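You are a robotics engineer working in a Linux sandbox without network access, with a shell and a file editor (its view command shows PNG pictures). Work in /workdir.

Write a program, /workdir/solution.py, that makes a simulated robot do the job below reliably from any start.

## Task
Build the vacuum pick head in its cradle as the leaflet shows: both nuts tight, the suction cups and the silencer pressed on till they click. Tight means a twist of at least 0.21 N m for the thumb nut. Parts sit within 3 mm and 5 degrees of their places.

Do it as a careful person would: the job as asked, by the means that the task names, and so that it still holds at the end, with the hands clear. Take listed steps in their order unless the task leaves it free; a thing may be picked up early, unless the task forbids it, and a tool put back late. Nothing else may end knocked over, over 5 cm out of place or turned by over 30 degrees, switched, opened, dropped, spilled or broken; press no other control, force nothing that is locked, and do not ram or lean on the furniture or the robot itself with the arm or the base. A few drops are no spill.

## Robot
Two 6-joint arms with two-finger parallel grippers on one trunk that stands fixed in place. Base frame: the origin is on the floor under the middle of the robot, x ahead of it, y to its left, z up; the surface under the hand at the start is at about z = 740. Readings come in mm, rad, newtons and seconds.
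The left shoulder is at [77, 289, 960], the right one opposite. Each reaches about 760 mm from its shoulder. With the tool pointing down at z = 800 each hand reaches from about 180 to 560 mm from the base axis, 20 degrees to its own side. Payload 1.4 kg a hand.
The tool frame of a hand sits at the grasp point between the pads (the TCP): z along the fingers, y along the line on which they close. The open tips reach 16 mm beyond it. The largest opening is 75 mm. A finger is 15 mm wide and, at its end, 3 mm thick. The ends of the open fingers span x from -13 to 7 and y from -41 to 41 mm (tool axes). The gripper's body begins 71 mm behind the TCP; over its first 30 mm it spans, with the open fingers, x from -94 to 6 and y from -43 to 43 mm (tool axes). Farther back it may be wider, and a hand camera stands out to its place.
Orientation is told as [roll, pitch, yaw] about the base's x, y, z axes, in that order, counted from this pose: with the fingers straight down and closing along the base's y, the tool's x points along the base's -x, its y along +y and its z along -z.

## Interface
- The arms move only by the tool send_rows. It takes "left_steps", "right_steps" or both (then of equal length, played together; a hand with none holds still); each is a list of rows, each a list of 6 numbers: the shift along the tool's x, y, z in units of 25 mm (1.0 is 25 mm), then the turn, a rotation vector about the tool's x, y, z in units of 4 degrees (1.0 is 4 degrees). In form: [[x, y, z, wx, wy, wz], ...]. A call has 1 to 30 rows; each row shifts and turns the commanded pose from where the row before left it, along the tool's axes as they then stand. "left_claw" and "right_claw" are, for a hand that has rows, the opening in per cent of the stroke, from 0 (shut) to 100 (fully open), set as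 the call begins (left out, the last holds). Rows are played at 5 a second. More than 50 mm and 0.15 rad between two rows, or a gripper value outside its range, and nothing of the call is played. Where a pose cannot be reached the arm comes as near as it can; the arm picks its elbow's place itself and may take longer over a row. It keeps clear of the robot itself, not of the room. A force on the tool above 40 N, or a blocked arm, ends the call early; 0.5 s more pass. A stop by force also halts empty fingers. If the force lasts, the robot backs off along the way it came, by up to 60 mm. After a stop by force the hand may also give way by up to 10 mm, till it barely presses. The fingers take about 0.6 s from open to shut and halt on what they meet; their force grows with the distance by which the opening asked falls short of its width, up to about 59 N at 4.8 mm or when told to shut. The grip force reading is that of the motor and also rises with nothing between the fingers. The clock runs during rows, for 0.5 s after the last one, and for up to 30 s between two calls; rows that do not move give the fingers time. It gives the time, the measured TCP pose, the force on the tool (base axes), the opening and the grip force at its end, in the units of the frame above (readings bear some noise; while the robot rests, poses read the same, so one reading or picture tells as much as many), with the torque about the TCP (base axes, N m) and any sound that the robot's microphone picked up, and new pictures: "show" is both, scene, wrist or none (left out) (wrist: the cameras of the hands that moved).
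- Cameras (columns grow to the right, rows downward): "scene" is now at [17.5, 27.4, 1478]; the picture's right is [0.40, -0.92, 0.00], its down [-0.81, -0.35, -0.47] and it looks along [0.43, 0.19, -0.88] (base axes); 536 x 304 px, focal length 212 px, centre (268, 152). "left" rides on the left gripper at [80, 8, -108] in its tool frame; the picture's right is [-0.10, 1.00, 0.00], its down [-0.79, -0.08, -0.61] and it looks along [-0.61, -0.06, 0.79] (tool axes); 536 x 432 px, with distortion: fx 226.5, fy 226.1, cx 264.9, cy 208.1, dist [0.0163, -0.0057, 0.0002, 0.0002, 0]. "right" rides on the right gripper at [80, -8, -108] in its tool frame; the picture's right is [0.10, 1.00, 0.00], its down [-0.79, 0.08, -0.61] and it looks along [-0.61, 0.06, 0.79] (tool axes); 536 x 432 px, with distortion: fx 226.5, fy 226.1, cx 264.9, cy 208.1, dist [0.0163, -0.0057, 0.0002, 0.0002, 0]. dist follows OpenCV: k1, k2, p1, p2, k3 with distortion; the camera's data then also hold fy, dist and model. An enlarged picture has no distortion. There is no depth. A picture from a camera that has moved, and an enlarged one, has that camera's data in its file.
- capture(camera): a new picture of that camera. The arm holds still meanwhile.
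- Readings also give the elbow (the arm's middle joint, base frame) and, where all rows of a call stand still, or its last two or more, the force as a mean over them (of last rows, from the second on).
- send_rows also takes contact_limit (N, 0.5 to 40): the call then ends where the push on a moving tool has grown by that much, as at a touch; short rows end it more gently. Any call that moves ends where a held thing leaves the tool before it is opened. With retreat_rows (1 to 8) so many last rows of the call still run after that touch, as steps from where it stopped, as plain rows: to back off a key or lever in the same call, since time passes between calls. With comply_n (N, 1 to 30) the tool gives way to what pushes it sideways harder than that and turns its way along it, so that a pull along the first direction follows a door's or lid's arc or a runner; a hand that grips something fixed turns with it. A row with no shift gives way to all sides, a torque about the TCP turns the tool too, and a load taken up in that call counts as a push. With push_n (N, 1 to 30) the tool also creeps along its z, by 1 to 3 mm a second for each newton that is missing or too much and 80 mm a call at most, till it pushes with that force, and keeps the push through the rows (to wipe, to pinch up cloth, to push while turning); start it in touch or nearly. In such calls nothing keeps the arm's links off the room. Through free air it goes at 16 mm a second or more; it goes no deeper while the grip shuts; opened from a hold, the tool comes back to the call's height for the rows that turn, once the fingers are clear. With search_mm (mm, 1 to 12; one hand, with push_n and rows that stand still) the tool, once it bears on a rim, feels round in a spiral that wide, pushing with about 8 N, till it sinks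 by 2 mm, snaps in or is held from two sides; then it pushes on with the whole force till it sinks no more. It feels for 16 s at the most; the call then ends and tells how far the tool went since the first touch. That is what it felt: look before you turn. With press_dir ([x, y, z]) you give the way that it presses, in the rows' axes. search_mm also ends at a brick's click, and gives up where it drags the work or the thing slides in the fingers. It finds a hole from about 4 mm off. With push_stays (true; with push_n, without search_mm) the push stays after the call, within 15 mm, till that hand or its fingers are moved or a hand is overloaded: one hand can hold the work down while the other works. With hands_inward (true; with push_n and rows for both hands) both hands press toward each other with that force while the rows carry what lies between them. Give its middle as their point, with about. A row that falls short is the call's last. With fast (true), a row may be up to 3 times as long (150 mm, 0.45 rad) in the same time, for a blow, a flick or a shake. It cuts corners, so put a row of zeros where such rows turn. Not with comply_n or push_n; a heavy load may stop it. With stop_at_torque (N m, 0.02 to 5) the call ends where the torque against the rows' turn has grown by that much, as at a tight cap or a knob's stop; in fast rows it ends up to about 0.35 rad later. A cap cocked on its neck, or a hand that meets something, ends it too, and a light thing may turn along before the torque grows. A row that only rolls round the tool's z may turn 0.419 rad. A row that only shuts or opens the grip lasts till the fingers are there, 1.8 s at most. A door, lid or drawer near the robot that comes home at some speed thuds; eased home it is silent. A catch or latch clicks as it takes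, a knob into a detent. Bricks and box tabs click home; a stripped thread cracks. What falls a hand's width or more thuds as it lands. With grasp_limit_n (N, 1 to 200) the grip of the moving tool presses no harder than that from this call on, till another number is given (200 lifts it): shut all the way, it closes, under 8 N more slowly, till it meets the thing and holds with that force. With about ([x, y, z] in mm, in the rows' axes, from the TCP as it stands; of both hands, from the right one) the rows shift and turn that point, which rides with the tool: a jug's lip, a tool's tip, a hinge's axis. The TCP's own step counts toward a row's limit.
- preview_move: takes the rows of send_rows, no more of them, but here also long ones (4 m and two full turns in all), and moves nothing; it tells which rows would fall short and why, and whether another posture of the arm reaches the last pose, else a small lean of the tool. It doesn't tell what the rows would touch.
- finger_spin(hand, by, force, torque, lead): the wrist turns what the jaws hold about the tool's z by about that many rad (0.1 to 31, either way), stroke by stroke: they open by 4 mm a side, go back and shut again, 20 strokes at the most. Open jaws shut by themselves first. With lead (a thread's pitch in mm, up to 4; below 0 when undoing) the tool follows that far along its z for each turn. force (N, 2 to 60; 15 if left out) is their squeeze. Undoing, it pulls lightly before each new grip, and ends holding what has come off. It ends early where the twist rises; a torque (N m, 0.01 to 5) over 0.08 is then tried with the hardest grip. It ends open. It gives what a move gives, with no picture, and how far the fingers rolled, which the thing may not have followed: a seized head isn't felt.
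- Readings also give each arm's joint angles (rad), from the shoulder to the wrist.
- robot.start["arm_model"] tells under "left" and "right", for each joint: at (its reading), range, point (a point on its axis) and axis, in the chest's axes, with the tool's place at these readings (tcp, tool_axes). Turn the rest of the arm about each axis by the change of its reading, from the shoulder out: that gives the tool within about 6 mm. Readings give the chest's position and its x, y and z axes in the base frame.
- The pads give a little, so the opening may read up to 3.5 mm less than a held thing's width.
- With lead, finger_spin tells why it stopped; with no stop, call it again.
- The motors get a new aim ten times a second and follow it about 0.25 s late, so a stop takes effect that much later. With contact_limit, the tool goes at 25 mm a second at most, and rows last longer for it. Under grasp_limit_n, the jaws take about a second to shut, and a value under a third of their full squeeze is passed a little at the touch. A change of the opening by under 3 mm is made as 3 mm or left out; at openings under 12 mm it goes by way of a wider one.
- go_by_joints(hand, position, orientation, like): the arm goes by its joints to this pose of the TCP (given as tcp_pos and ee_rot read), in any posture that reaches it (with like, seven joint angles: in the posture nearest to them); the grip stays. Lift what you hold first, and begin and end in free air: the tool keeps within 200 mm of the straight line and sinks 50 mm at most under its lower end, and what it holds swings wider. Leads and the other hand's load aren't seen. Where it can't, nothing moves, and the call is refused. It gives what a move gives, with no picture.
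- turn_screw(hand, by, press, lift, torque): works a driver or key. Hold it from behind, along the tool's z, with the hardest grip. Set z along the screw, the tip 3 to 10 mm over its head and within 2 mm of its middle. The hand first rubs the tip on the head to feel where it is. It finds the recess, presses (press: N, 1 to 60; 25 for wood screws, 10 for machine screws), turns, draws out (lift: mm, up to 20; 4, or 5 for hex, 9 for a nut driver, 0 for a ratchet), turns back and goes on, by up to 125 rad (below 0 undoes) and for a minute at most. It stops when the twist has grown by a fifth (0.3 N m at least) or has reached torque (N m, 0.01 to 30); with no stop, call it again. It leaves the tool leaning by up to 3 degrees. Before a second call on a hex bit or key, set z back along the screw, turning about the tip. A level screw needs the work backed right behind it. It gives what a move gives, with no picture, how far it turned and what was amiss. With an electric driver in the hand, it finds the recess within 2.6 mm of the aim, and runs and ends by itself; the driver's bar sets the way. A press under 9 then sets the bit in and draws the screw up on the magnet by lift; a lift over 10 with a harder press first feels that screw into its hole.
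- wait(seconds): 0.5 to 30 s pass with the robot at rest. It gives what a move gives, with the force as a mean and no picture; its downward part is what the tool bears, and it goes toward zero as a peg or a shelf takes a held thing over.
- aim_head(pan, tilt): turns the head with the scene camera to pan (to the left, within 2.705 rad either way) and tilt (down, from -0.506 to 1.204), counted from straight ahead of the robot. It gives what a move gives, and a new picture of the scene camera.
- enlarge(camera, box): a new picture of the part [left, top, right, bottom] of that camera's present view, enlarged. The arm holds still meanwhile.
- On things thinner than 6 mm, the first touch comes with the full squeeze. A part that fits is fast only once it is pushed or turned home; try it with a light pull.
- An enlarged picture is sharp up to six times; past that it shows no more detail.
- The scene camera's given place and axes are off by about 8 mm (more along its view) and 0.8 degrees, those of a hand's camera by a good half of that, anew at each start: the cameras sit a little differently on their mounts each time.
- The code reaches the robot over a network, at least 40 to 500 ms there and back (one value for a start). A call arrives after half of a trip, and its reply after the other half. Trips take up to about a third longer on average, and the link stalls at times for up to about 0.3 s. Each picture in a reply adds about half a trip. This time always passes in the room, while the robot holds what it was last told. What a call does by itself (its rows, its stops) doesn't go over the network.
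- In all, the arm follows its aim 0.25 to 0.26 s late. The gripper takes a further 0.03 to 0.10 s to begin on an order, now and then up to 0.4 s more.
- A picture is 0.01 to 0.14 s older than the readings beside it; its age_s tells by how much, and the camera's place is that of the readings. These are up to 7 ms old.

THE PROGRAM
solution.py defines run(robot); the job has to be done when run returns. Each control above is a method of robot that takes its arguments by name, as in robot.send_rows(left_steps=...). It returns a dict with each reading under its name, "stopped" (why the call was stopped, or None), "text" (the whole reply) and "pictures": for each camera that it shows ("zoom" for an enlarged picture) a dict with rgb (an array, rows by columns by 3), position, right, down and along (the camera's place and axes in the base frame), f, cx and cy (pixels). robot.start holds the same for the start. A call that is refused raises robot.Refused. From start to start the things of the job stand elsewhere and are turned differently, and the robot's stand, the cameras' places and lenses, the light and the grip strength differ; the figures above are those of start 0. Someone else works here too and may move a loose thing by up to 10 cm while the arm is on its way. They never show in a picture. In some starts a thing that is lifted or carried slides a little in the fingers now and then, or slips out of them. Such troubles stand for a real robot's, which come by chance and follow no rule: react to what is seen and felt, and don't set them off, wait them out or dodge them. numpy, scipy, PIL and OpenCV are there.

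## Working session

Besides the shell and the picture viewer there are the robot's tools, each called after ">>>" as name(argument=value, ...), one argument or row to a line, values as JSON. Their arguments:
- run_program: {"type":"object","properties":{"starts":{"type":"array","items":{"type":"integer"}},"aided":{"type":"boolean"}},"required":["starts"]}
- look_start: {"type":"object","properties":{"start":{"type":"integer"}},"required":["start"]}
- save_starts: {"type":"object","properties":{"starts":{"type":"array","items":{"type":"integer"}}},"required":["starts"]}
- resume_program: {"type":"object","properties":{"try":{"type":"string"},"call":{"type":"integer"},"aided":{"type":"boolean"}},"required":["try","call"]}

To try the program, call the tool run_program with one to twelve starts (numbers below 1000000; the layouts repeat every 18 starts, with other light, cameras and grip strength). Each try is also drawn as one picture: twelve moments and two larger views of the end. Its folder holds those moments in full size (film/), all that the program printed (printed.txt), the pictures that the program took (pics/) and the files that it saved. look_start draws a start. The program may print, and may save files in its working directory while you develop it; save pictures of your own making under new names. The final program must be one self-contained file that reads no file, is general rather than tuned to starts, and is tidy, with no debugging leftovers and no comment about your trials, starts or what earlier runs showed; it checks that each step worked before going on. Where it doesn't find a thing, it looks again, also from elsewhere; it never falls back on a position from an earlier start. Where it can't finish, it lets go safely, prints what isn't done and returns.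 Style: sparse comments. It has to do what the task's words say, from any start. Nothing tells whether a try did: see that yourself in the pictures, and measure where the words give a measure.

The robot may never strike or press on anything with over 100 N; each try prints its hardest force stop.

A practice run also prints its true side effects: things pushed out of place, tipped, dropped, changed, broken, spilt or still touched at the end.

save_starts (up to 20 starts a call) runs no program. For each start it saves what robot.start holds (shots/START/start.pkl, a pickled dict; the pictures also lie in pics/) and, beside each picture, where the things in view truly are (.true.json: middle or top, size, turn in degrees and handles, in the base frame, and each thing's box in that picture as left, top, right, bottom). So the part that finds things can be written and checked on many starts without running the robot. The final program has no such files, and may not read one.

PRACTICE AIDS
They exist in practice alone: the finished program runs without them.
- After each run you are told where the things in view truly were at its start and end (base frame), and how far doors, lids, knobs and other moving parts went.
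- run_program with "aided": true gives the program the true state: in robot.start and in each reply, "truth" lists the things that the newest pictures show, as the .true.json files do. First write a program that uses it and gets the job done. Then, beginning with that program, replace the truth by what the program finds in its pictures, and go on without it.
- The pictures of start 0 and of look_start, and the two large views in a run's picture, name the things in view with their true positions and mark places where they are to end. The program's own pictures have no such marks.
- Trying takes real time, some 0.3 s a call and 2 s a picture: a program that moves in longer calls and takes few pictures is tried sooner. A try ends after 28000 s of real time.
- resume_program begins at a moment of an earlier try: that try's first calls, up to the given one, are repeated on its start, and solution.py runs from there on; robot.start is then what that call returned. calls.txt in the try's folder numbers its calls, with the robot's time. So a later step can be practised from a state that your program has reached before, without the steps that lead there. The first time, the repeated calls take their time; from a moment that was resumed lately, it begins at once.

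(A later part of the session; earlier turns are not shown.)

```bash
cd /workdir && cat src/i_job.py; cat harness.py; cat exp.py
```

```text
# ---------------------------------------------------------------- the assembly

# part, places along the cradle, height when seated, height at which it first meets the work, the part that guides it
STEPS = (("bar", [0], 16, 22, "cradle"), ("manifold", [0], 38, 88, "bar"), ("filter", PORTS, 40.5, 62, "manifold"),
         ("stem", PORTS, 50.5, 62, "manifold"), ("cartridge", [0], 40.5, 62, "manifold"), ("plate", [0], 62, 88, "bar"),
         ("nut", STUDS, 70, 88, "bar"), ("silencer", [0], 79, 87.5, "cartridge"), ("cup", PORTS, 91, 99.5, "stem"))
ZERO = np.zeros(3)
TIGHT = 0.33   # N m beyond the twist that is read while the nut runs free


class Job(Handling):
    work_seen = None

    def play_of_work(self, goal, play):
        """How the parts of the work may be off, against the tip of the one that guides the next part."""
        kind = next(step[4] for step in STEPS if step[0] == goal.kind)
        guide = min((t for t in self.work_seen if t.kind == kind), key=lambda t: norm(flat(t.p - goal.p)))
        freedoms = [on_plane(t, play + 0.3 * (t.kind == "cradle"), play / 150) for t in self.work_seen if t is not guide]
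        if kind in SMALL:
            freedoms.append(Freedom([guide], guide.world(guide.height * UP), [FIXED] * 3 + [play / 40] * 2 + [FIXED]))
        return freedoms

    def sight(self, arm, goal, first=False):
        """Sees the held thing together with the work, and so where the one stands to the other."""
        if first:
            self.work_seen = [t.copy() for t in self.built if t.kind != "filter"]
        thing, parts, play = arm.held, self.work_seen, self.play_of_work(goal, 0.5 if first else 0.12)
        if thing.kind in LONG:
            views = [arm.close_up(thing.world(lattice([-140, 70], [-45, 45], [-30, 20])), 5),
                     self.from_above(np.vstack([thing.corners, parts[0].corners]), 4)]
            play.append(Freedom(views[1:], goal.p, [2, 2, 6, 0.002, 0.002, 0.004]))
            spread = [5, 5, 2, 0.006, 0.006, 0.01]
        else:
            views = [arm.close_up(np.vstack([thing.corners, goal.p]), 16)]
            spread = [1.5, 1.5, 1.0, 0.003, 0.003, 0.005]
            self.refit(arm, views[0])
        hand = hand_parts(*arm.pose(), arm.gap)
        free = Freedom([views[0], thing] + hand, hand[2].p, spread, goal.R)
        blockers = hand + self.all("stand")
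        if first and thing.kind in LONG:
            snap(views[1], [thing], blockers, free, [12, 0, 0, 0, 0, 0], 0.7)
        seen = refine(views, parts + [thing], blockers, [free, self.slip(arm)] + play, 2.0, 6)
        arm.grip = hand[2].local(thing.p), hand[2].R.T @ thing.R
        if seen > 0.5:
            arm.learn(hand[2], free.doubt)
        arm.carry()
        return seen

    def check(self, arm, thing, goal, rise=0):
        """Sees how high above its seat a part that was let go sits on the work; None if it is not there."""
        view = self.locate(arm) if thing.kind in LONG else arm.close_up(np.vstack([thing.corners, goal.p]), 18)
        hand = hand_parts(*arm.pose(), arm.gap)
        free = Freedom([view] + hand, hand[2].p, [1.5, 1.5, 1.0, 0.003, 0.003, 0.005])
        seat = Freedom([thing], thing.p, [0.3, 0.3, 4, 0.005, 0.005, 0.003])
        if rise:
            snap(view, [thing], self.work_seen + hand, seat, [0, 0, rise, 0, 0, 0], 0.8)
        if refine([view], self.work_seen + [thing], hand, [free, seat] + self.play_of_work(goal, 0.12), 2.5, 6) > 0.5:
            arm.learn(hand[2], free.doubt)
        off = goal.local(thing.p)
        thing.p, thing.R = goal.p + max(off[2], 0) * UP, goal.R
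        return off[2] if thing.match > 0.5 and norm(flat(off)) < 3 else None

    def bring(self, arm, goal, height):
        cost, _, R = self.stance(arm, goal, arm.way, True, None, True)
        if cost == np.inf:
            raise Failed(f"the {goal.kind} sits askew in the fingers")
        p, R = self.hand_for(arm, goal, R)
        self.travel(arm, arm.solve(p + height * UP, R), speed=0.7)
        self.locate(arm)
        if self.sight(arm, goal, True) < 0.45:
            raise Failed("the work was not seen")

    def miss(self, thing, goal):
        ends = [[-118, 0, 0], [118, 0, 0]] if thing.kind in LONG else [[0, 0, 0]]
        return norm(flat(np.abs(goal.local(thing.world(ends))) - np.abs(ends))).max()

    def hover(self, arm, goal, shift, lean=ZERO, tolerance=1.0):
        """Holds the thing off its goal by a shift and a lean (degrees) in the goal's axes."""
        target = goal.copy()
        target.move(goal.R @ shift, turn(goal.R @ lean * DEG), goal.p)
        for _ in range(3):
            arm.reach(*self.hand_for(arm, target), tolerance, 100 if goal.kind in LONG else 25, 4, 3, slack=4)
            self.sight(arm, goal)
            if self.miss(arm.held, target) < 1.5 * tolerance:
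                break

    def work(self, arm, goal, steps):
        """Leads the held thing through steps in touch: a shift, a turn (degrees) and a force each, in the goal's axes."""
        p, R = self.hand_for(arm, goal)
        shift, spin, force = np.array(steps, float).transpose(1, 0, 2) @ goal.R.T
        Q = turn(spin * DEG)
        q = arm.solve(goal.p + shift + Q @ (p - goal.p), Q @ R)
        arm.play(arm.leading(q) + arm.strain(q, force))
        return goal.local(arm.held.p)[2]

    def back_off(self, arm, height):
        arm.relax()
        p, R = arm.pose()
        arm.play(arm.line(p + height * UP, R, 4))

    def lay_bar(self, arm, goal):
        """Dips one corner of the bar into its pocket, slides it against the walls and lays the bar flat."""
        for x, y in ((1, 1), (-1, -1), (1, -1), (-1, 1)):
            lean = np.array([-6 * y, 0.6 * x, 0])
            self.hover(arm, goal, np.array([-3 * x, -4.5 * y, 12]), lean, 1.4)
            self.work(arm, goal, [([-3 * x, -4.5 * y, z], lean, -push * UP) for z, push in ((8, 0), (5, 0), (3, 0), (3, 1))]
                      + [([x, -4.5 * y, 3], lean, [x * f, 0, -1.5]) for f in (0.5, 1.5, 2.5)]
                      + [([x, -0.5 * y, 3], lean, [x * (3 - f), y * f, -1.5]) for f in (0.5, 1.3, 2)]
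                      + [([0, y, 1], 0.4 * lean, [x / 2, 1.5 * y, -3]), (ZERO, ZERO, [0, y / 2, -4]), (ZERO, ZERO, -4 * UP)])
            self.sight(arm, goal)
            if goal.local(arm.held.p)[2] < 1.5 and self.miss(arm.held, goal) < 2.5:
                return
            self.back_off(arm, 10)
        raise Failed("the bar would not go into its pockets")

    def enter(self, arm, goal, depth):
        """Sets the held thing on the rim and twists it in; lifts it and lines it up anew where it stays out."""
        long, bias, sunk = goal.kind in LONG, ZERO, depth - min(3, depth / 2)
        for _ in range(8):
            self.hover(arm, goal, bias + (depth + (6 if long else 4)) * UP)
            twists = np.array([1, 0, -1, 0, 0.6, 0]) * (2.2 if long else 5)
            left = self.work(arm, goal, [(bias + (depth + z) * UP, ZERO, ZERO) for z in (1.5, -1, -3.5)]
                             + [(bias + (depth - 4) * UP, a * UP, -f * UP) for a, f in zip(twists, (0.5, 1, 1.5, 2, 2.5, 2.5))])
            if left < sunk - 2:
                return
            self.sight(arm, goal)
            off = goal.local(arm.held.p)
            if off[2] < sunk or goal.kind == "filter" and off[2] < depth - 1.2 and norm(flat(off)) < 1.3:
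                return
            # on the rim its height is known, and with it the error along the line of sight
            line = (arm.anchored(arm.lens, *arm.pose()).p - arm.held.p) @ goal.R
            error = line / line[2] * np.clip(off[2] - depth, -2, 2) * (not long)
            bias = flat(np.clip(0.7 * error + 0.5 * (bias - off), -2, 2))
            self.back_off(arm, 7 if long else 5)
        raise Failed(f"the {goal.kind} would not go in")

    def gauge(self, arm, goal):
        """Sees how high the held thing stands over its seat; a small part is taken to be in its hole if it looks so."""
        twin = Thing(goal.kind, goal.p + max(goal.local(arm.held.p)[2], 0) * UP, goal.R)
        height = self.check(arm, twin, goal, 12) if goal.kind in SMALL else None
        if height is None:
            self.sight(arm, goal)
        else:
            arm.held.p = flat(arm.held.p) + (goal.p[2] + height) * UP
            arm.hold(arm.held)
        return goal.local(arm.held.p)[2]

    def feed(self, arm, goal):
        """Feeds the held thing down to its seat, and rocks it where it jams."""
        stalls, enough = 0, 2.2 if goal.kind in LONG else 3.0
        for _ in range(14):
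            before = left = goal.local(arm.held.p)[2]
            if before > 1:
                rock = [(before * UP, way * (1 + stalls), ZERO) for way in (EY, EX, -EY, -EX, EY / 2)] * (stalls > 0)
                heights = np.linspace(before, max(-2, before - 16), 5)
                push = [(heights[-1] * UP, ZERO, -(3 + stalls) * UP)] * int(heights[-1] < 0)
                left = self.work(arm, goal, rock + [(z * UP, ZERO, ZERO) for z in heights] + push)
            if (left < enough or before - left < 10) and self.gauge(arm, goal) < enough:
                return
            stalls = min(stalls + 1, 3) if before - left < 10 else 0
        raise Failed(f"the {goal.kind} jammed")

    def clicked(self, arm):
        return "snap" in arm.heard or "click" in arm.heard

    def press(self, arm, goal, depth):
        for _ in range(3):
            self.enter(arm, goal, depth)
            for forces in ((4, 6, 8), (12, 15, 18), (20, 22), (25, 28)):
                z = goal.local(arm.held.p)[2]
                if z > depth - 4 and forces[0] > 10:
                    break
                self.work(arm, goal, [(z * UP, ZERO, -f * UP) for f in forces])
                if self.clicked(arm):
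                    return
            self.back_off(arm, depth + 4)
        raise Failed(f"the {goal.kind} did not click")

    def sweep(self, arm, nut, goal):
        """Poses of the hand, clockwise, for the longest stroke that it can make on a nut."""
        best = [], []
        for pitch in (0, 10, 20, -10, 30):
            cost, p, R = self.stances(arm, goal, Grip("nut", pitch), False, nut)
            p = p + 1.5 * R[:, :, 0] - UP
            good = np.isfinite(cost) & (arm.kin.margin(arm.solve(p, R)) > 0.11)
            for first in range(36):
                run = (first - np.arange(22)) % 36
                run = run[np.cumprod(good[run]) > 0]
                if len(run) > len(best[0]):
                    best = p[run], R[run]
            if len(best[0]) > 11:
                break
        if len(best[0]) < 4:
            raise Failed("there is no room to turn the nut")
        i = np.unique(np.r_[0, 1:len(best[0]) - 1:2, len(best[0]) - 2, len(best[0]) - 1])
        return best[0][i], best[1][i]

    def tighten(self, arm, nut, goal):
        """Runs the nut down in strokes with a light grip till it seats, then turns it to its torque."""
        p, R = self.sweep(arm, nut, goal)
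        for k in (-1, len(p) // 2, 0):
            self.travel(arm, arm.solve(p[k] + 30 * UP, R[k]), 46)
            self.locate(arm)
            self.check(arm, nut, goal, 9)
        running = [0.1]
        for stroke in range(int(130 / (0.33 * len(p))) + 5):
            arm.reach(p[0], R[0], 2.0, tries=2)
            height = self.check(arm, nut, goal, 3 if stroke else 9)
            if height is None:
                raise Failed("the nut is not on its stud")
            arm.fingers(0, 15)
            arm.play(arm.leading(arm.solve(p[1:], R[1:])), fast=True, stop_at_torque=0.17)
            at, turned_ = arm.pose()
            k = (R * turned_).sum((1, 2)).argmax()
            seated = arm.stopped or arm.twist > np.median(running) + 0.12 or norm(flat(at - p[k])) > 6
            running += [max(arm.twist, 0.06)] * (not arm.stopped)
            print('   stroke', stroke, short(height), arm.twist, arm.gap, k, short(at - p[k]), short(arm.force), now(), extra_text()[:90])
            arm.fingers(46)
            arch = 5 * np.sin(np.linspace(0, 3, k + 1))[:, None] * UP
            arm.glide(arm.leading(arm.solve(p[k::-1] + arch, R[k::-1])), fast=True)
            if seated and height < 3.5 and self.torque(arm, p, R, np.median(running) + TIGHT):
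                return
        raise Failed("the nut did not get tight")

    def torque(self, arm, p, R, twist):
        arm.reach(p[0], R[0], 1.5, tries=3)
        arm.fingers(0, 45)
        start, way = arm.q, np.diff(arm.solve(p[:2], R[:2]), axis=0)[0] / (10 * DEG)
        angle = 0.0
        while angle < 0.5:
            angle += np.clip((twist + 0.1 - arm.twist) / 6, 0.02, 0.06)
            arm.play([start + angle * way] * 2)
            print('   torque', round(angle, 3), round((arm.q - start) @ way / (way @ way), 3), arm.twist, arm.gap, short(arm.force), extra_text()[:90])
            if arm.twist > twist:
                break
        tight = arm.twist > twist
        arm.relax()
        arm.fingers(46)
        return tight

    def drop_filter(self, arm, goal, depth):
        """The fingers cannot follow a filter into its hole: it is let go as deep as they allow."""
        rim = Thing("filter", goal.p + (depth - 3) * UP, goal.R)
        self.bring(arm, rim, 18)
        room = min(arm.held.local(f.corners)[:, 2].min() for f in hand_parts(*arm.pose(), arm.gap))
        if room < 2:
            raise Failed("the filter is held too deep")
        rim.p = goal.p + (depth - room) * UP
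        self.enter(arm, rim, room)

    def seated(self, arm, thing, goal):
        thing.p, thing.R = goal.p, goal.R
        if thing.kind == "filter":
            rim = goal.p + 21.5 * UP
            view = arm.close_up(rim, 22)
            spread = norm(view.at_height(view.pixels()[coloured(view, "filter")], rim[2]) - rim)
            print('   filter px', (spread < 9).sum() / view.scale(rim) ** 2, (spread > 9).sum() / view.scale(rim) ** 2)
            return ((spread > 10) & (spread < 26)).sum() < 15 * view.scale(rim) ** 2
        height = self.check(arm, thing, goal, 12 * (thing.kind in ("stem", "cartridge")))
        return height is not None and -5 < height < 3.5

    def mount(self, goal, depth):
        """Fetches one part and puts it in its place."""
        kind = goal.kind
        self.left.heard = self.right.heard = ""
        arm = self.fetch(Thing(kind, goal.p + (depth - 3) * (kind == "filter") * UP, goal.R))
        if kind == "filter":
            self.drop_filter(arm, goal, depth)
        else:
            self.bring(arm, goal, depth + {"plate": 28, "stem": 14, "cartridge": 14}.get(kind, 22))
        if kind == "bar":
            self.lay_bar(arm, goal)
        elif kind in ("cup", "silencer"):
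            self.press(arm, goal, depth)
        elif kind == "nut":
            self.enter(arm, goal, depth)
        elif kind != "filter":
            if kind == "plate":
                self.hover(arm, goal, (depth + 17) * UP, tolerance=1.3)
            self.enter(arm, goal, depth)
            self.feed(arm, goal)
        self.release(arm, 20 if kind == "nut" else 30)
        return arm

    def finish(self, arm, thing, goal):
        if thing.kind == "nut":
            thing.p, thing.R = goal.p + 8 * UP, goal.R
            self.tighten(arm, thing, goal)
            self.release(arm)
        elif not self.seated(arm, thing, goal):
            raise Failed(f"the {thing.kind} does not sit in its place")
        thing.p, thing.R = goal.p, goal.R
        self.built.append(thing)
        self.last = None

    def stayed(self, arm, thing, goal):
        """Whether a part that left the fingers over its goal is there, and needs no new grip."""
        if self.work_seen is None or norm(flat(arm.pose()[0] - goal.p)) > 45 or thing.kind == "filter":
            return False
        self.locate(arm)
        rise = 9 if thing.kind == "nut" else 2
        thing.p, thing.R = goal.p + (rise - 1) * UP, goal.R
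        height = self.check(arm, thing, goal, rise)
        return height is not None and height < 2 * rise - 1 and (thing.kind not in ("cup", "silencer") or self.clicked(arm))

    def recover(self, goal):
        """Frees the hands after a mishap and finds the part anew; returns the arm that sees it at its goal, if one does."""
        lost = self.last
        for arm in self.arms:
            if arm.held is not None and arm.gap > 3 and not self.clicked(arm):
                self.back_off(arm, 60 if arm.held.kind in LONG else 35)
                self.put_back(arm)
                lost = None
            elif arm.pose()[0][2] < 900:
                self.release(arm, np.clip(885 - arm.pose()[0][2], 8, 45), lost and Grip(lost.kind, 0).gap)
                if lost in self.things and self.stayed(arm, lost, goal):
                    return arm
            arm.held, arm.load = None, 0.0
        if lost in self.things:
            self.things.remove(lost)
            self.search(lost.kind, lost.p)
        else:
            self.review()

    def let_go(self):
        for arm in self.arms:
            try:
                if arm.held is not None or arm.pose()[0][2] < 870:
                    self.release(arm)
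                self.park(arm)
            except Failed as trouble:
                print(trouble)

    def attempt(self, kind, place, depth):
        cradle, self.work_seen = self.built[0], None

        def goal():
            return Thing(kind, cradle.world(place), cradle.R)

        for n in range(8):
            try:
                arm = (n and self.recover(goal())) or self.mount(goal(), depth)
                return self.finish(arm, self.last, goal())
            except Failed as trouble:
                print(trouble)
        self.recover(goal())
        raise Failed(f"the {kind} could not be fitted")

    def build(self):
        todo = [(kind, [x, 0, z], rim - z) for kind, places, z, rim, _ in STEPS for x in places]
        try:
            self.survey()
            while todo:
                self.attempt(*todo[0])
                todo.pop(0)
        except Failed as trouble:
            print(f"Stopped, as {trouble}. Not done: {', '.join(step[0] for step in todo)}.")
        self.let_go()


def run(robot):
    Job(robot).build()


import pickle,time,traceback,sys,io,base64,zlib
np.set_printoptions(suppress=True,linewidth=200,precision=2)
class Logged:
    def __init__(s,r):s.r=r;s.start=r.start;s.Refused=r.Refused;s.log=[None]
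    def __getattr__(s,name):
        def call(**k):
            try:r=getattr(s.r,name)(**k)
            except s.Refused as e:s.log.append((name,k,str(e)));raise
            d=dict(r);d['pictures']={c:{a:b for a,b in p.items() if a!='rgb'} for c,p in (r.get('pictures') or {}).items()}
            s.log.append((name,k,d));return r
        return call
class Pk(pickle.Pickler):
    def persistent_id(s,o):
        if isinstance(o,Logged):return 'robot'
        if type(o).__name__=='function' and '<' in o.__qualname__:return 'Cnp'
        if isinstance(o,np.ndarray) and o.size>100000:return 'Cnp'
        if isinstance(o,Shape):return 'S'+[k for k,v in SHAPES.items() if v is o][0]
        if isinstance(o,type) and globals().get(o.__name__) is o and o.__name__ not in('Rotation','ConvexHull'):return 'C'+o.__name__
def dumps(o):
    f=io.BytesIO();Pk(f).dump(o);return f.getvalue()
def loads(b,robot):
    u=pickle.Unpickler(io.BytesIO(b));u.persistent_load=lambda k:robot if k=='robot' else SHAPES[k[1:]] if k[0]=='S' else globals()[k[1:]]
    return u.load()
SNAPS=[];DEPTH=[0];ROBOT=[None];T0=time.time()
def short(x):
    if isinstance(x,(float,np.floating)):return f'{x:.2f}'
    if isinstance(x,(tuple,list)):return '('+' '.join(map(short,x[:6]))+')'
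    if isinstance(x,Thing):return f'{x.kind}{x.p.round(1).tolist()}'.replace(' ','')+(f'/{np.degrees(np.arccos(min(1,x.axis[2]))):.1f}' if x.axis[2]<.9999 else '')
    if isinstance(x,Arm):return x.side[0].upper()
    if isinstance(x,View):return f'v{getattr(x,"score",0):.2f}'
    if isinstance(x,Grip):return f'g{x.pitch}'
    if isinstance(x,np.ndarray):return str(x.round(1).tolist()).replace(' ','') if x.size<7 else 'R'
    return '' if x is None or isinstance(x,dict) else str(x)[:40]
def trace(cls,name,snap=False,extra=None):
    f=getattr(cls,name)
    def g(self,*a,**k):
        n=len(ROBOT[0].log);t=time.process_time()
        if snap and not any(isinstance(x,View) for x in a):SNAPS.append((name,n,dumps((self,a,k))))
        DEPTH[0]+=1;r='!'
        try:r=f(self,*a,**k);return r
        except Exception as e:r='!'+str(e);raise
        finally:
            DEPTH[0]-=1;t=time.process_time()-t
            try:x=extra(self,*a) if extra else ''
            except Exception:x='?'
            print(' '*DEPTH[0]+f'{n}-{len(ROBOT[0].log)-1}',name,short(a) if name not in('sight','work','reach','locate','inspect','examine','scan','check','seated','enter','feed','press','bring','fetch') else '','->',r if isinstance(r,str) else short(r),x,f'{t:.0f}s' if t>2 else '',flush=True)
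    setattr(cls,name,g)
def text(k=-1):
    return ROBOT[0].log[k][2]['text']
def extra_text():
    return ' | '.join(l for l in text().split('\n') if not l.startswith(('right','left','chest','head','truth','t:','stops so')))[:400]
def harness(robot,f):
    ROBOT[0]=r=Logged(robot)
    try:f(r)
    except Exception:traceback.print_exc(file=sys.stdout)
    pickle.dump((r.log,SNAPS),open('log.pkl','wb'));print('real',round(time.time()-T0),'cpu',round(time.process_time()));print(' '*3000)
def traces():
    for n in('locate','look','pick','bring','enter','feed','press','lay_bar','tighten','check','seated','put_down','next_move','fetch','attempt','search','scan','stayed','put_back','recover','survey','travel'):trace(Job,n,n!='survey',(lambda s,a,t:f'{t.match:.2f}') if n=='look' else (lambda s,*a:f't={now()}') if n in('attempt','survey') else None)
    trace(Job,'examine',True,lambda s,*a:short(s.things[-3:]))
    trace(Job,'inspect',True,lambda s,a:f'{a.held.match:.2f} grip {short(a.grip[0])} {short(a.grip[1][:2,2]*57.3)}')
    trace(Job,'sight',True,lambda s,a,g,*_:f'off {short(g.local(a.held.p))} tilt {short(a.held.axis@g.R[:,:2]*57.3)} grip {short(a.grip[0])} {short(a.grip[1][:2,2]*57.3)}')
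    trace(Job,'work',False,lambda s,a,g,*_:f'off {short(g.local(a.held.p))} F {short(a.force)} '+extra_text())
    trace(Arm,'reach',False,lambda s,p,R,*a:short(s.pose()[0]-p))
    trace(Arm,'fingers',False,lambda s,*a:s.gap)
def now():return [l[2]['t'] for l in ROBOT[0].log[1:] if isinstance(l[2],dict) and 't' in l[2]][-1]
class Abort(Exception):pass
class Dev(Job):
    fails=0
    def spare(s,k):
        P=Job.spare(s,k);return [t for t in P if not t.upright] or ([s.last] if s.last in P else P)
    def recover(s,g):
        s.fails+=1
        if s.fails>5 or now()>1200:raise Abort()
        return Job.recover(s,g)
def job(robot):
    b=Dev(robot);c=[t['centre'][:2] for t in robot.start['truth'] if t['name']=='build cradle'][0]
    b.survey();cr=b.built[0];print([short(t) for t in b.things if t.kind in SMALL and not t.upright],{k:b.missing(k) for k in SMALL if b.missing(k)})
    for kind,places,z,rim,_ in STEPS:
        x=places[int(c[0])%len(places)] if kind!='nut' else max(places,key=lambda x:abs(norm(cr.world([x,0,0])-b.left.kin.base)-430)*(-1 if c[0]==401 else 1))
        b.attempt(kind,[x,0,z],rim-z)
    if list(c) in([401,290],):
        a=b.left;nut=[t for t in b.built if t.kind=='nut'][0];g=nut.copy();p,R=b.sweep(a,nut,g);b.use(a);b.travel(a,a.solve(p[0]+25*UP,R[0]),46);b.locate(a)
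        for k in range(4):
            if b.torque(a,p,R,1.5):break
def run(robot):
    traces();harness(robot,job)
```

```bash
cd /workdir && cat lr.sh lg.sh; cat show.py | head -60; ls runs | tail -10; cat dev.py | head -120
```

```text
# lr.sh run a b [exclude]
W=${W:-150} sh lg.sh $1 '1,9000' "examine|locate${4:+|$4}" | awk -F'[ -]+' -v a=$2 -v b=$3 '{n=($1==""?$2:$1); if(n+0>0)m=n+0} (m>=a&&m<=b)' | sed -E 's/^ *([0-9]+)-[0-9]+/\1/'
grep -Ev "^ *$| travel |inspect \(. v| fingers | transfer |^\['stand${3:+|$3}" runs/${1%_*}_start${1#*_}/printed.txt | sed 's/ -> / >/; s/ R / /g' | cut -c1-${W:-190} | sed -n "${2:-1,\$}p"
"""show.py rundir n [n...]: re-run the vision step that began at call n, with overlay. n suffixed r: raw"""
from dev import *
d=glob.glob('runs/'+sys.argv[1].replace('_','_start'))[0];L,S=runlog(d);ims=[]
V=[];_v=Arm.view
def view(s,p):V.append(_v(s,p));return V[-1]
Arm.view=view;K=float(os.environ.get("K",1));_f=Bench.from_above
def fa(s,*a):V.append(_f(s,*a));return V[-1]
Bench.from_above=fa
for a in sys.argv[2:]:
    n=int(a.strip("r"));V.clear()
    names=[s[0] for s in S if s[1]==n and s[0] in('locate','look','inspect','sight','check','verify')]
    if a.endswith('r') or not names:ims.append(label(np.array(Image.open(picfile(d,L,n)).convert('RGB')),n));continue
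    b,args,k=snapat(d,names[-1],n);r=getattr(b,names[-1])(*args,**k);print(n,names[-1],short(args),short(r))
    T=[t for t in b.things if t.kind!="stand"];B=b.blockers()
    if names[-1] in('sight','check'):
        T=b.work_seen+[args[0].held if names[-1]=='sight' else args[1]];B=hand_parts(*args[0].pose(),args[0].gap)
        print('   work',[(t.kind,short(u.local(t.p)),short(np.degrees(heading(u.R.T@t.R[:,0])))) for t,u in zip(b.work_seen,[t for t in b.built if t.kind!='filter'])][:4])
    for v in V[int(os.environ.get("V",0)):]:ims.append(label(draw(v,T,B,k=K,spacing=6),n))
grid(ims,min(3 if K<1.3 else 2 if K<2.1 else 1,len(ims)) if len(ims)!=4 else 2)
023_start51
023_start52
024_start54
024_start58
024_start59
024_start61
024_start64
024_start67
024_start69
024_start70
import glob,json,pickle,sys,time,os
from PIL import Image
for _f in sorted(glob.glob('/workdir/src/[a-z]_*.py')): exec(compile(open(_f).read(),_f,'exec'))
np.set_printoptions(suppress=True,linewidth=200,precision=3)
def picture(f):
    f=f[:-4] if f.endswith('.png') else f
    d=json.load(open(f+'.json'));d['rgb']=np.array(Image.open(f+'.png').convert('RGB'));return d
def load(f): return View(picture(f))
def rpy(r): return Rotation.from_euler('xyz',r).as_matrix()@DOWNWARD
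def draw(view,things,blockers=(),k=1,spacing=4,col=(255,0,255)):
    im=cv2.resize(view.rgb,None,fx=k,fy=k,interpolation=cv2.INTER_CUBIC if k>=1 else cv2.INTER_AREA)
    if things:
      for u,v in view.project(outline(view,things,blockers,spacing/k)[0]): cv2.circle(im,(int(((u+.5)*k-.5)*16),int(((v+.5)*k-.5)*16)),7,col,-1,cv2.LINE_AA,4)
    return im
def grid(ims,cols,out='tmp/a.png'):
    h=max(i.shape[0] for i in ims);w=max(i.shape[1] for i in ims);W=np.zeros((h*((len(ims)+cols-1)//cols),w*cols,3),np.uint8)
    for k,i in enumerate(ims):W[k//cols*h:k//cols*h+i.shape[0],k%cols*w:k%cols*w+i.shape[1]]=i
    Image.fromarray(W).save(out)
def label(im,s):
    im=np.ascontiguousarray(im);cv2.putText(im,str(s),(4,16),0,0.55,(255,0,0),2);return im
def truth(s):
    th={}
    for c in ['scene','left','right']:
        for t in json.load(open(f'shots/{s%18}/pics/000_{c}.true.json'))['things']: th[(t['name'],tuple(t['centre']))]=t
    return list(th.values())
NAMES={'build cradle':'cradle','carrier bar':'bar','vacuum manifold':'manifold','clamp plate':'plate','bronze filter':'filter','cup stem':'stem','venturi cartridge':'cartridge','suction cup':'cup','thumb nut':'nut','silencer':'silencer'}
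def rundir(s): return sorted(glob.glob(f'runs/*_start{s}'))[-1]
def fitshape(kind,make,x,cases,iters=4,reach=0.8,free=None,prior=0.5,quiet=False):
    """cases: (views,things,blockers,freedom_maker). Joint fit of shape parameters with poses eliminated."""
    x=np.array(x,float);free=list(range(len(x))) if free is None else free
    for it in range(iters):
        S=make(x);Sd=[make(x+1e-4*np.eye(len(x))[k]) for k in free];SHAPES[kind]=S;n=len(free);A=np.eye(n)*prior;b=np.zeros(n);ms=[]
        for views,things,blockers,fr in cases:
            for t in things:t.shape=SHAPES[t.kind]
            F=fr() if callable(fr) else fr
            ms.append(refine(views,things,blockers,F,reach,2));Js=[];es=[]
            for v in views:
                for t in things:
                    eye=t.local(v.p);P0,T=t.shape.edges(eye);P=t.world(P0);i=unhidden(v,P,list(things)+list(blockers));i=i[norm(T[i])>0]
                    if not len(i):continue
                    P=P[i];T=T[i]@t.R.T;uv,nn=normals(v,P,unit(T));sc=np.median(v.scale(P));L=max(2,reach*sc);s,g=nearest_edges(v,uv,nn,L)
                    G=np.stack([((v.project(P+0.01*e)-uv)*nn).sum(1)*100 for e in np.eye(3)],1);J=np.zeros((len(P),n))
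                    if t.kind==kind:
                        for k,Sk in enumerate(Sd):
                            Q=Sk.edges(eye)[0]
                            if len(Q)==len(P0):J[:,k]=(((Q-P0)[i]@t.R.T)*G).sum(1)*1e4
                    J=np.hstack([J]+[((t in f.members)-(v in f.members))*np.c_[G,np.cross(P-f.centre,G)]@f.basis for f in F])
                    w=np.sqrt(g/(g+4)*(g>1.5)*np.minimum(1,norm(T)*sc/3))/(1+(s/(0.5*L))**2)/np.hypot(.6,.25*sc);Js.append(J*w[:,None]);es.append(s*w)
            if not Js:continue
            J=np.vstack(Js);e=np.concatenate(es);H=J.T@J;h=J.T@e;h[n:]-=np.concatenate([f.used for f in F]);K=H[:n,n:]@np.linalg.inv(H[n:,n:]+np.eye(len(h)-n))
            A+=H[:n,:n]-K@H[n:,:n];b+=h[:n]-K@h[n:]
        x[free]+=np.linalg.solve(A,b)
    SHAPES[kind]=make(x)
    for c in cases:
        for t in c[1]:t.shape=SHAPES[t.kind]
    if not quiet:print(kind,x.round(2).tolist(),'sd',np.sqrt(np.diag(np.linalg.inv(A))).round(2),'match',np.round([np.min(ms),np.mean(ms)],2))
    return x
def mosaic_of(d):
    d=d+'/pics/';sc=sorted(glob.glob(d+'*_scene.png'))
    sc=[f for f in sc if all(os.path.exists(d+f"{int(f.split('/')[-1][:3])+k:03d}_zoom.png") for k in range(1,10))][0]
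    n=int(sc.split('/')[-1][:3]);w=load(sc)
    return w,stitch(w,[load(d+f'{n+k:03d}_zoom') for k in range(1,10)],(170,-560),(900,760))
exec(open('/workdir/harness.py').read());np.set_printoptions(precision=3)
def runlog(d):
    L,S=pickle.load(open(d+'/log.pkl','rb'));return L,S
class Replay:
    class Refused(Exception):pass
    def __init__(s,d,L,n):s.d=d;s.L=L;s.n=n;s.views=[]
    def __getattr__(s,name):
        def call(**k):
            nm,_,r=s.L[s.n];assert nm==name,(s.n,nm,name);r=dict(r)
            r['pictures']={c:dict(p,rgb=np.array(Image.open(picfile(s.d,s.L,s.n)).convert('RGB'))) for c,p in r['pictures'].items()};s.n+=1;return r
        return call
def picfile(d,L,n):
    F=[f for f in sorted(glob.glob(d+'/pics/*.png'),key=lambda f:int(f.split('/')[-1].split('_')[0])) if '/000_' not in f]
    return F[sum(len(l[2]['pictures']) for l in L[1:n] if isinstance(l[2],dict))]
def snapat(d,name,n,LS={}):
    if d not in LS:LS[d]=runlog(d)
    L,S=LS[d];r=Replay(d,L,n)
    return loads([s for s in S if s[0]==name and s[1]==n][-1][2],r)
def joints_log(d,side='left'):
    """[(n,name,t,rows(cmd joints),q)]"""
    L,S=runlog(d);s=int(d.split('start')[1]);st=None;out=[]
    nm,n0,_=S[0];a=getattr(snapat(d,nm,n0)[0],side);p,R=a.command;kin=a.kin
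    for n in range(n0,len(L)):
        nm,k,r=L[n]
        if not isinstance(r,dict):continue
        C=[]
        for x in np.array(k.get(side+'_steps',[])):p,R=p+R@x[:3]*25,R@turn(x[3:]*4*DEG);C.append(kin.joints(p,R))
        if side+'_tcp_pos' in r:
            P=np.array(r[side+'_tcp_pos']),rpy(r[side+'_ee_rot'])
            if 'now the measured' in r['text'] and C:p,R=P
            out.append((n,nm,r['t'],np.array(C or [kin.joints(p,R)]),kin.joints(*P),len(C),r))
    return out
Dev=Job
```

```bash
cd /workdir && for s in 58 61 64 69 70; do echo == $s; grep -nE '^[a-z]|!' runs/024_start$s/printed.txt | cut -c1-170 | head -32; done
```

```text
== 58
151:the stem does not sit in its place
234: 240-281 feed  -> !the plate jammed  2s
235:the plate jammed
307: 321-422 enter  -> !the plate would not go in  6s
308:the plate would not go in
309:    425-424 travel (L [-0.5,1.3,0.4,1.7,1.7,-0.5]) -> !out of the left arm's reach  
310:   425-424 put_down (L plate[398.3,561.1,755.6]) -> !out of the left arm's reach  
311:  425-424 put_back (L) -> !out of the left arm's reach  
312: 423-424 recover (plate[419.3,205.7,808.0]) -> !out of the left arm's reach  
313:out of the left arm's reach
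314: 425-425 recover (plate[419.3,205.7,808.0]) -> !out of the left arm's reach  
315:out of the left arm's reach
316: 426-425 recover (plate[419.3,205.7,808.0]) -> !out of the left arm's reach  
317:out of the left arm's reach
318:217-425 attempt (plate (0 0 62) 26) -> ! t=558.7 15s
336:real 1424 cpu 133
== 61
122:  145-148 pick (R stem[258.3,77.8,754.1]/93.6 g-48) -> !the stem is not where it was  6s
123: 122-148 fetch  -> !the stem is not where it was  35s
124:the stem is not where it was
224:  263-269 put_down (L cartridge[326.0,-36.0,746.0]) -> !a move was refused: row 4 steps farther than a row can; nothing moved  5s
225: 228-269 fetch  -> !a move was refused: row 4 steps farther than a row can; nothing moved  59s
226:a move was refused: row 4 steps farther than a row can; nothing moved
227:    272-271 travel (L [-0.9,0.2,2.7,-0.6,0.9,-0.5]) -> !no clear way for the left arm  
228:   272-271 put_down (L cartridge[350.0,492.0,746.0]) -> !no clear way for the left arm  
229:  272-271 put_back (L) -> !no clear way for the left arm  
230: 270-271 recover (cartridge[334.8,230.1,786.5]) -> !no clear way for the left arm  
231:no clear way for the left arm
232: 272-272 recover (cartridge[334.8,230.1,786.5]) -> !out of the left arm's reach  
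233:out of the left arm's reach
234: 273-273 recover (cartridge[334.8,230.1,786.5]) -> !out of the left arm's reach  
235:out of the left arm's reach
236: 274-274 recover (cartridge[334.8,230.1,786.5]) -> !out of the left arm's reach  
237:out of the left arm's reach
238:228-274 attempt (cartridge (0 0 40.50) 21.50) -> ! t=555.3 60s
256:real 1211 cpu 253
== 64
433:   553-552 reach  -> !out of the right arm's reach [-2.0,-1.4,-6.4] 
434:  553-552 enter  -> !out of the right arm's reach  
435: 541-552 press  -> !out of the right arm's reach  
436:out of the right arm's reach
437: 553-553 recover (cup[362.5,163.7,837.0]) -> !out of the right arm's reach  
438:out of the right arm's reach
439: 554-554 recover (cup[362.5,163.7,837.0]) -> !out of the right arm's reach  
440:out of the right arm's reach
441: 555-555 recover (cup[362.5,163.7,837.0]) -> !out of the right arm's reach  
442:out of the right arm's reach
443: 556-556 recover (cup[362.5,163.7,837.0]) -> !out of the right arm's reach  
444:out of the right arm's reach
445: 557-557 recover (cup[362.5,163.7,837.0]) -> !out of the right arm's reach  
446:out of the right arm's reach
447:525-557 attempt (cup (38.00 0 91) 8.50) -> ! t=927.3 
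465:real 2161 cpu 232
== 69
115:the filter is held too deep
171:  188-191 pick (L stem[282.8,-273.6,755.1]/94.9 g-48) -> !the stem is not where it was  4s
172: 167-191 fetch  -> !the stem is not where it was  37s
173:the stem is not where it was
335: 342-422 enter  -> !the plate would not go in  5s
336:the plate would not go in
435: 494-582 enter  -> !the nut would not go in  3s
436:the nut would not go in
549:  708-710 pick (L silencer[184.8,-91.2,746.2] g-10) -> !the silencer is not where it was  
550: 708-710 fetch  -> !the silencer is not where it was  
551:the silencer is not where it was
552:708-710 attempt (silencer (0 0 79) 8.50) -> ! t=1223.4 
570:real 2681 cpu 212
== 70
212:  243-245 pick (L nut[185.1,-7.3,745.8] g-10) -> !the nut is not where it was  
213: 243-245 fetch  -> !the nut is not where it was  
214:the nut is not where it was
228:  261-264 pick (L nut[185.2,-6.6,745.7] g-10) -> !the nut is not where it was  
229: 261-264 fetch  -> !the nut is not where it was  
230:the nut is not where it was
244:  280-283 pick (L nut[185.6,-8.3,746.3] g-10) -> !the nut is not where it was  
245: 280-283 fetch  -> !the nut is not where it was  
246:the nut is not where it was
260:  299-302 pick (L nut[185.7,-8.2,746.5] g-10) -> !the nut is not where it was  
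261: 299-302 fetch  -> !the nut is not where it was  
262:the nut is not where it was
426:real 1634 cpu 84
```

```bash
cd /workdir && export OMP_NUM_THREADS=1; sh lr.sh 024_70 243 325 | head -50; grep -E 'locate|look' runs/024_start70/printed.txt | awk -F'[ -]+' '$2>=243 && $2<=325' | cut -c1-100
```

```text
245 look (L nut[185.1,-7.3,745.8]) >False 0.00 
243 pick (L nut[185.1,-7.3,745.8] g-10) >!the nut is not where it was  
243 fetch  >!the nut is not where it was  
the nut is not where it was
248 stayed (L nut[185.1,-7.3,745.8] nut[234.6,317.2,816.0]) >False  
258 scan  >(nut[204.6,-134.2,759.4]/77.7)  
248 search (nut [185.1,-7.3,745.8]) >  4s
246 recover (nut[234.6,317.2,816.0]) >  4s
264 look (L nut[185.2,-6.6,745.7]) >False 0.00 
261 pick (L nut[185.2,-6.6,745.7] g-10) >!the nut is not where it was  
261 fetch  >!the nut is not where it was  
the nut is not where it was
267 stayed (L nut[185.2,-6.6,745.7] nut[234.6,317.2,816.0]) >False  
277 scan  >()  
267 search (nut [185.2,-6.6,745.7]) >  4s
265 recover (nut[234.6,317.2,816.0]) >  4s
283 look (L nut[185.6,-8.3,746.3]) >False 0.00 
280 pick (L nut[185.6,-8.3,746.3] g-10) >!the nut is not where it was  
280 fetch  >!the nut is not where it was  
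the nut is not where it was
286 stayed (L nut[185.6,-8.3,746.3] nut[234.6,317.2,816.0]) >False  
296 scan  >()  
286 search (nut [185.6,-8.3,746.3]) >  4s
284 recover (nut[234.6,317.2,816.0]) >  4s
302 look (L nut[185.7,-8.2,746.5]) >False 0.00 
299 pick (L nut[185.7,-8.2,746.5] g-10) >!the nut is not where it was  
299 fetch  >!the nut is not where it was  
the nut is not where it was
305 stayed (L nut[185.7,-8.2,746.5] nut[234.6,317.2,816.0]) >False  
315 scan  >()  
305 search (nut [185.7,-8.2,746.5]) >  4s
303 recover (nut[234.6,317.2,816.0]) >  4s
321 look (L nut[185.4,-9.8,746.1]) >True 0.93 
322 reach  > [0.2,-1.1,0.0] 
324 reach  > [0.1,-0.2,0.0] 
318 pick (L nut[185.5,-10.0,778.1] g-10) >  
318 fetch  >L  
243 attempt (nut (118.00 0 70) 18) > t=643.5 27s
   244-244 locate  -> v0.82  
   245-245 look (L nut[185.1,-7.3,745.8]) -> False 0.00 
    259-259 locate  -> v0.86  
   263-263 locate  -> v0.78  
   264-264 look (L nut[185.2,-6.6,745.7]) -> False 0.00 
    278-278 locate  -> v0.84  
   282-282 locate  -> v0.79  
   283-283 look (L nut[185.6,-8.3,746.3]) -> False 0.00 
    297-297 locate  -> v0.85  
   301-301 locate  -> v0.78  
   302-302 look (L nut[185.7,-8.2,746.5]) -> False 0.00 
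    316-316 locate  -> v0.83  
   320-320 locate  -> v0.74  
   321-321 look (L nut[185.4,-9.8,746.1]) -> True 0.93 
```

```bash
cd /workdir && export OMP_NUM_THREADS=1; python show.py 024_70 244 245 263 264 | cut -c1-200
```

```text
244 locate (L) v0.82
245 look (L nut[185.1,-7.3,745.8]) False
263 locate (L) v0.78
264 look (L nut[185.2,-6.6,745.7]) False
```

View /workdir/tmp/a.png

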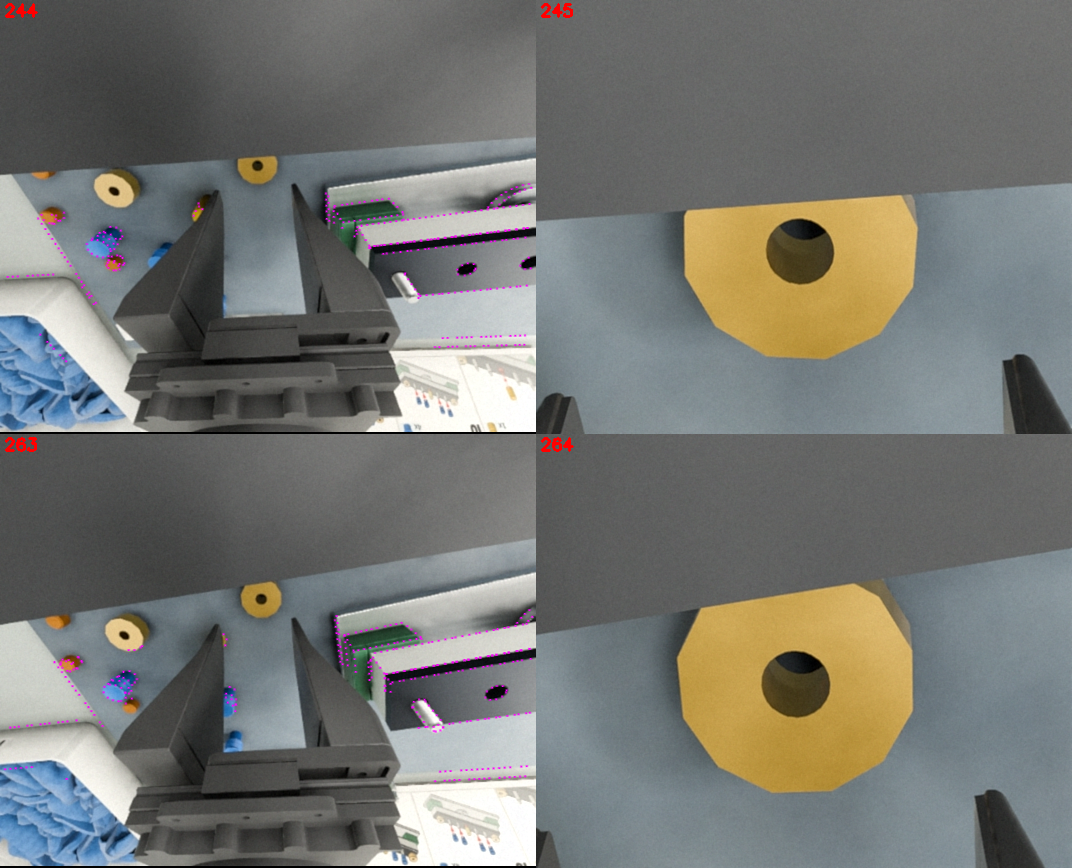

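```bash
cd /workdir && export OMP_NUM_THREADS=1; sh lr.sh 024_61 122 175 reach | head -30; sh lr.sh 024_69 167 215 reach | head -30; python show.py 024_61 147 148 | cut -c1-200; cp tmp/a.png tmp/b.png;  python show.py 024_69 190 191 | cut -c1-200; python -c "
from PIL import Image;import numpy as np
Image.fromarray(np.vstack([np.array(Image.open('tmp/b.png')),np.array(Image.open('tmp/a.png'))])).save('tmp/a.png')"
```

```text
122 next_move (stem[533.1,232.5,743.9]/47.2 stem[296.9,233.7,796.5]) >(3.79 L g75 stem[268.8,72.3,753.0]/90.0)  24s
124 look (L stem[534.5,231.2,745.4]/48.4) >True 0.75 
135 inspect  > 0.99 grip [30.1,-0.4,16.1] [-55.5,0.3] 
122 pick (L stem[528.6,232.3,770.8]/50.1 g75) >  
138 inspect  > 0.98 grip [30.1,-0.3,16.1] [-55.5,0.3] 
144 look (L stem[268.6,69.3,754.6]/93.4) >True 0.71 
136 put_down (L stem[268.8,72.3,753.0]/90.0) >  
145 next_move (stem[268.6,69.3,754.6]/93.4 stem[296.9,233.7,796.5]) >(13.21 g-48 stem[386.0,0.0,746.0])  3s
148 look (R stem[258.3,77.8,754.1]/93.6) >False 0.55 
145 pick (R stem[258.3,77.8,754.1]/93.6 g-48) >!the stem is not where it was  6s
122 fetch  >!the stem is not where it was  35s
the stem is not where it was
151 stayed (R stem[258.3,77.8,754.1]/93.6 stem[296.9,233.7,796.5]) >False  
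161 scan  >(stem[376.8,-429.7,740.0] stem[243.8,719.0,740.0])  4s
151 search (stem [258.3,77.8,754.1]) >  22s
149 recover (stem[296.9,233.7,796.5]) >  22s
164 next_move (stem[268.1,67.3,753.6]/93.7 stem[296.9,233.7,796.5]) >(0.74 L g90 stem[431.2,-35.8,753.0]/90.0)  28s
166 look (L stem[266.2,67.1,754.2]/94.1) >True 0.92 
171 inspect  > 0.99 grip [31.2,-0.3,12.6] [-57.3,0.3] 
164 pick (L stem[264.1,68.7,784.5]/93.7 g90) >  
174 inspect  > 0.99 grip [31.2,-0.3,12.6] [-57.3,0.3] 
172 put_down (L stem[431.2,-35.8,753.0]/90.0) >  
164 fetch  >L  45s
122 attempt (stem (-38.00 0 50.50) 11.50) > t=441.0 103s
167 next_move (stem[465.7,-77.9,744.7]/55.9 stem[320.2,13.4,796.5]) >(2.27 g90 stem[277.8,-273.2,753.0]/90.0)  29s
170 look (R stem[465.1,-77.9,745.2]/55.9) >True 0.99 
178 inspect  > 1.00 grip [31.6,-0.0,12.0] [-57.3,0.1] 
167 pick (R stem[462.4,-79.6,773.6]/56.1 g90) >  
181 inspect  > 0.99 grip [31.7,-0.0,11.7] [-57.3,0.0] 
187 look (R stem[277.3,-273.5,755.1]/94.0) >True 0.80 
179 put_down (R stem[277.8,-273.2,753.0]/90.0) >  
188 next_move (stem[277.3,-273.5,755.1]/94.0 stem[320.2,13.4,796.5]) >(8.61 L g-48 stem[434.0,84.0,746.0])  3s
191 look (L stem[282.8,-273.6,755.1]/94.9) >False 0.54 
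188 pick (L stem[282.8,-273.6,755.1]/94.9 g-48) >!the stem is not where it was  4s
167 fetch  >!the stem is not where it was  37s
the stem is not where it was
195 stayed (L stem[282.8,-273.6,755.1]/94.9 stem[320.2,13.4,796.5]) >False  
205 scan  >(stem[207.4,713.3,740.0] stem[209.2,742.8,746.1]/71.7)  4s
195 search (stem [282.8,-273.6,755.1]) >  19s
192 recover (stem[320.2,13.4,796.5]) >  19s
208 next_move (stem[278.0,-273.3,754.5]/94.3 stem[320.2,13.4,796.5]) >(9.46 L g-48 stem[434.0,84.0,746.0])  3s
211 look (L stem[278.3,-272.0,754.5]/94.5) >True 0.94 
208 pick (L stem[278.2,-267.1,779.8]/92.0 g-48) >  
208 fetch  >L  41s
167 attempt (stem (-76.00 0 50.50) 11.50) > t=611.1 98s
147 locate (R) v0.57
148 look (R stem[258.3,77.8,754.1]/93.6) False
190 locate (L) v0.76
191 look (L stem[282.8,-273.6,755.1]/94.9) False
```

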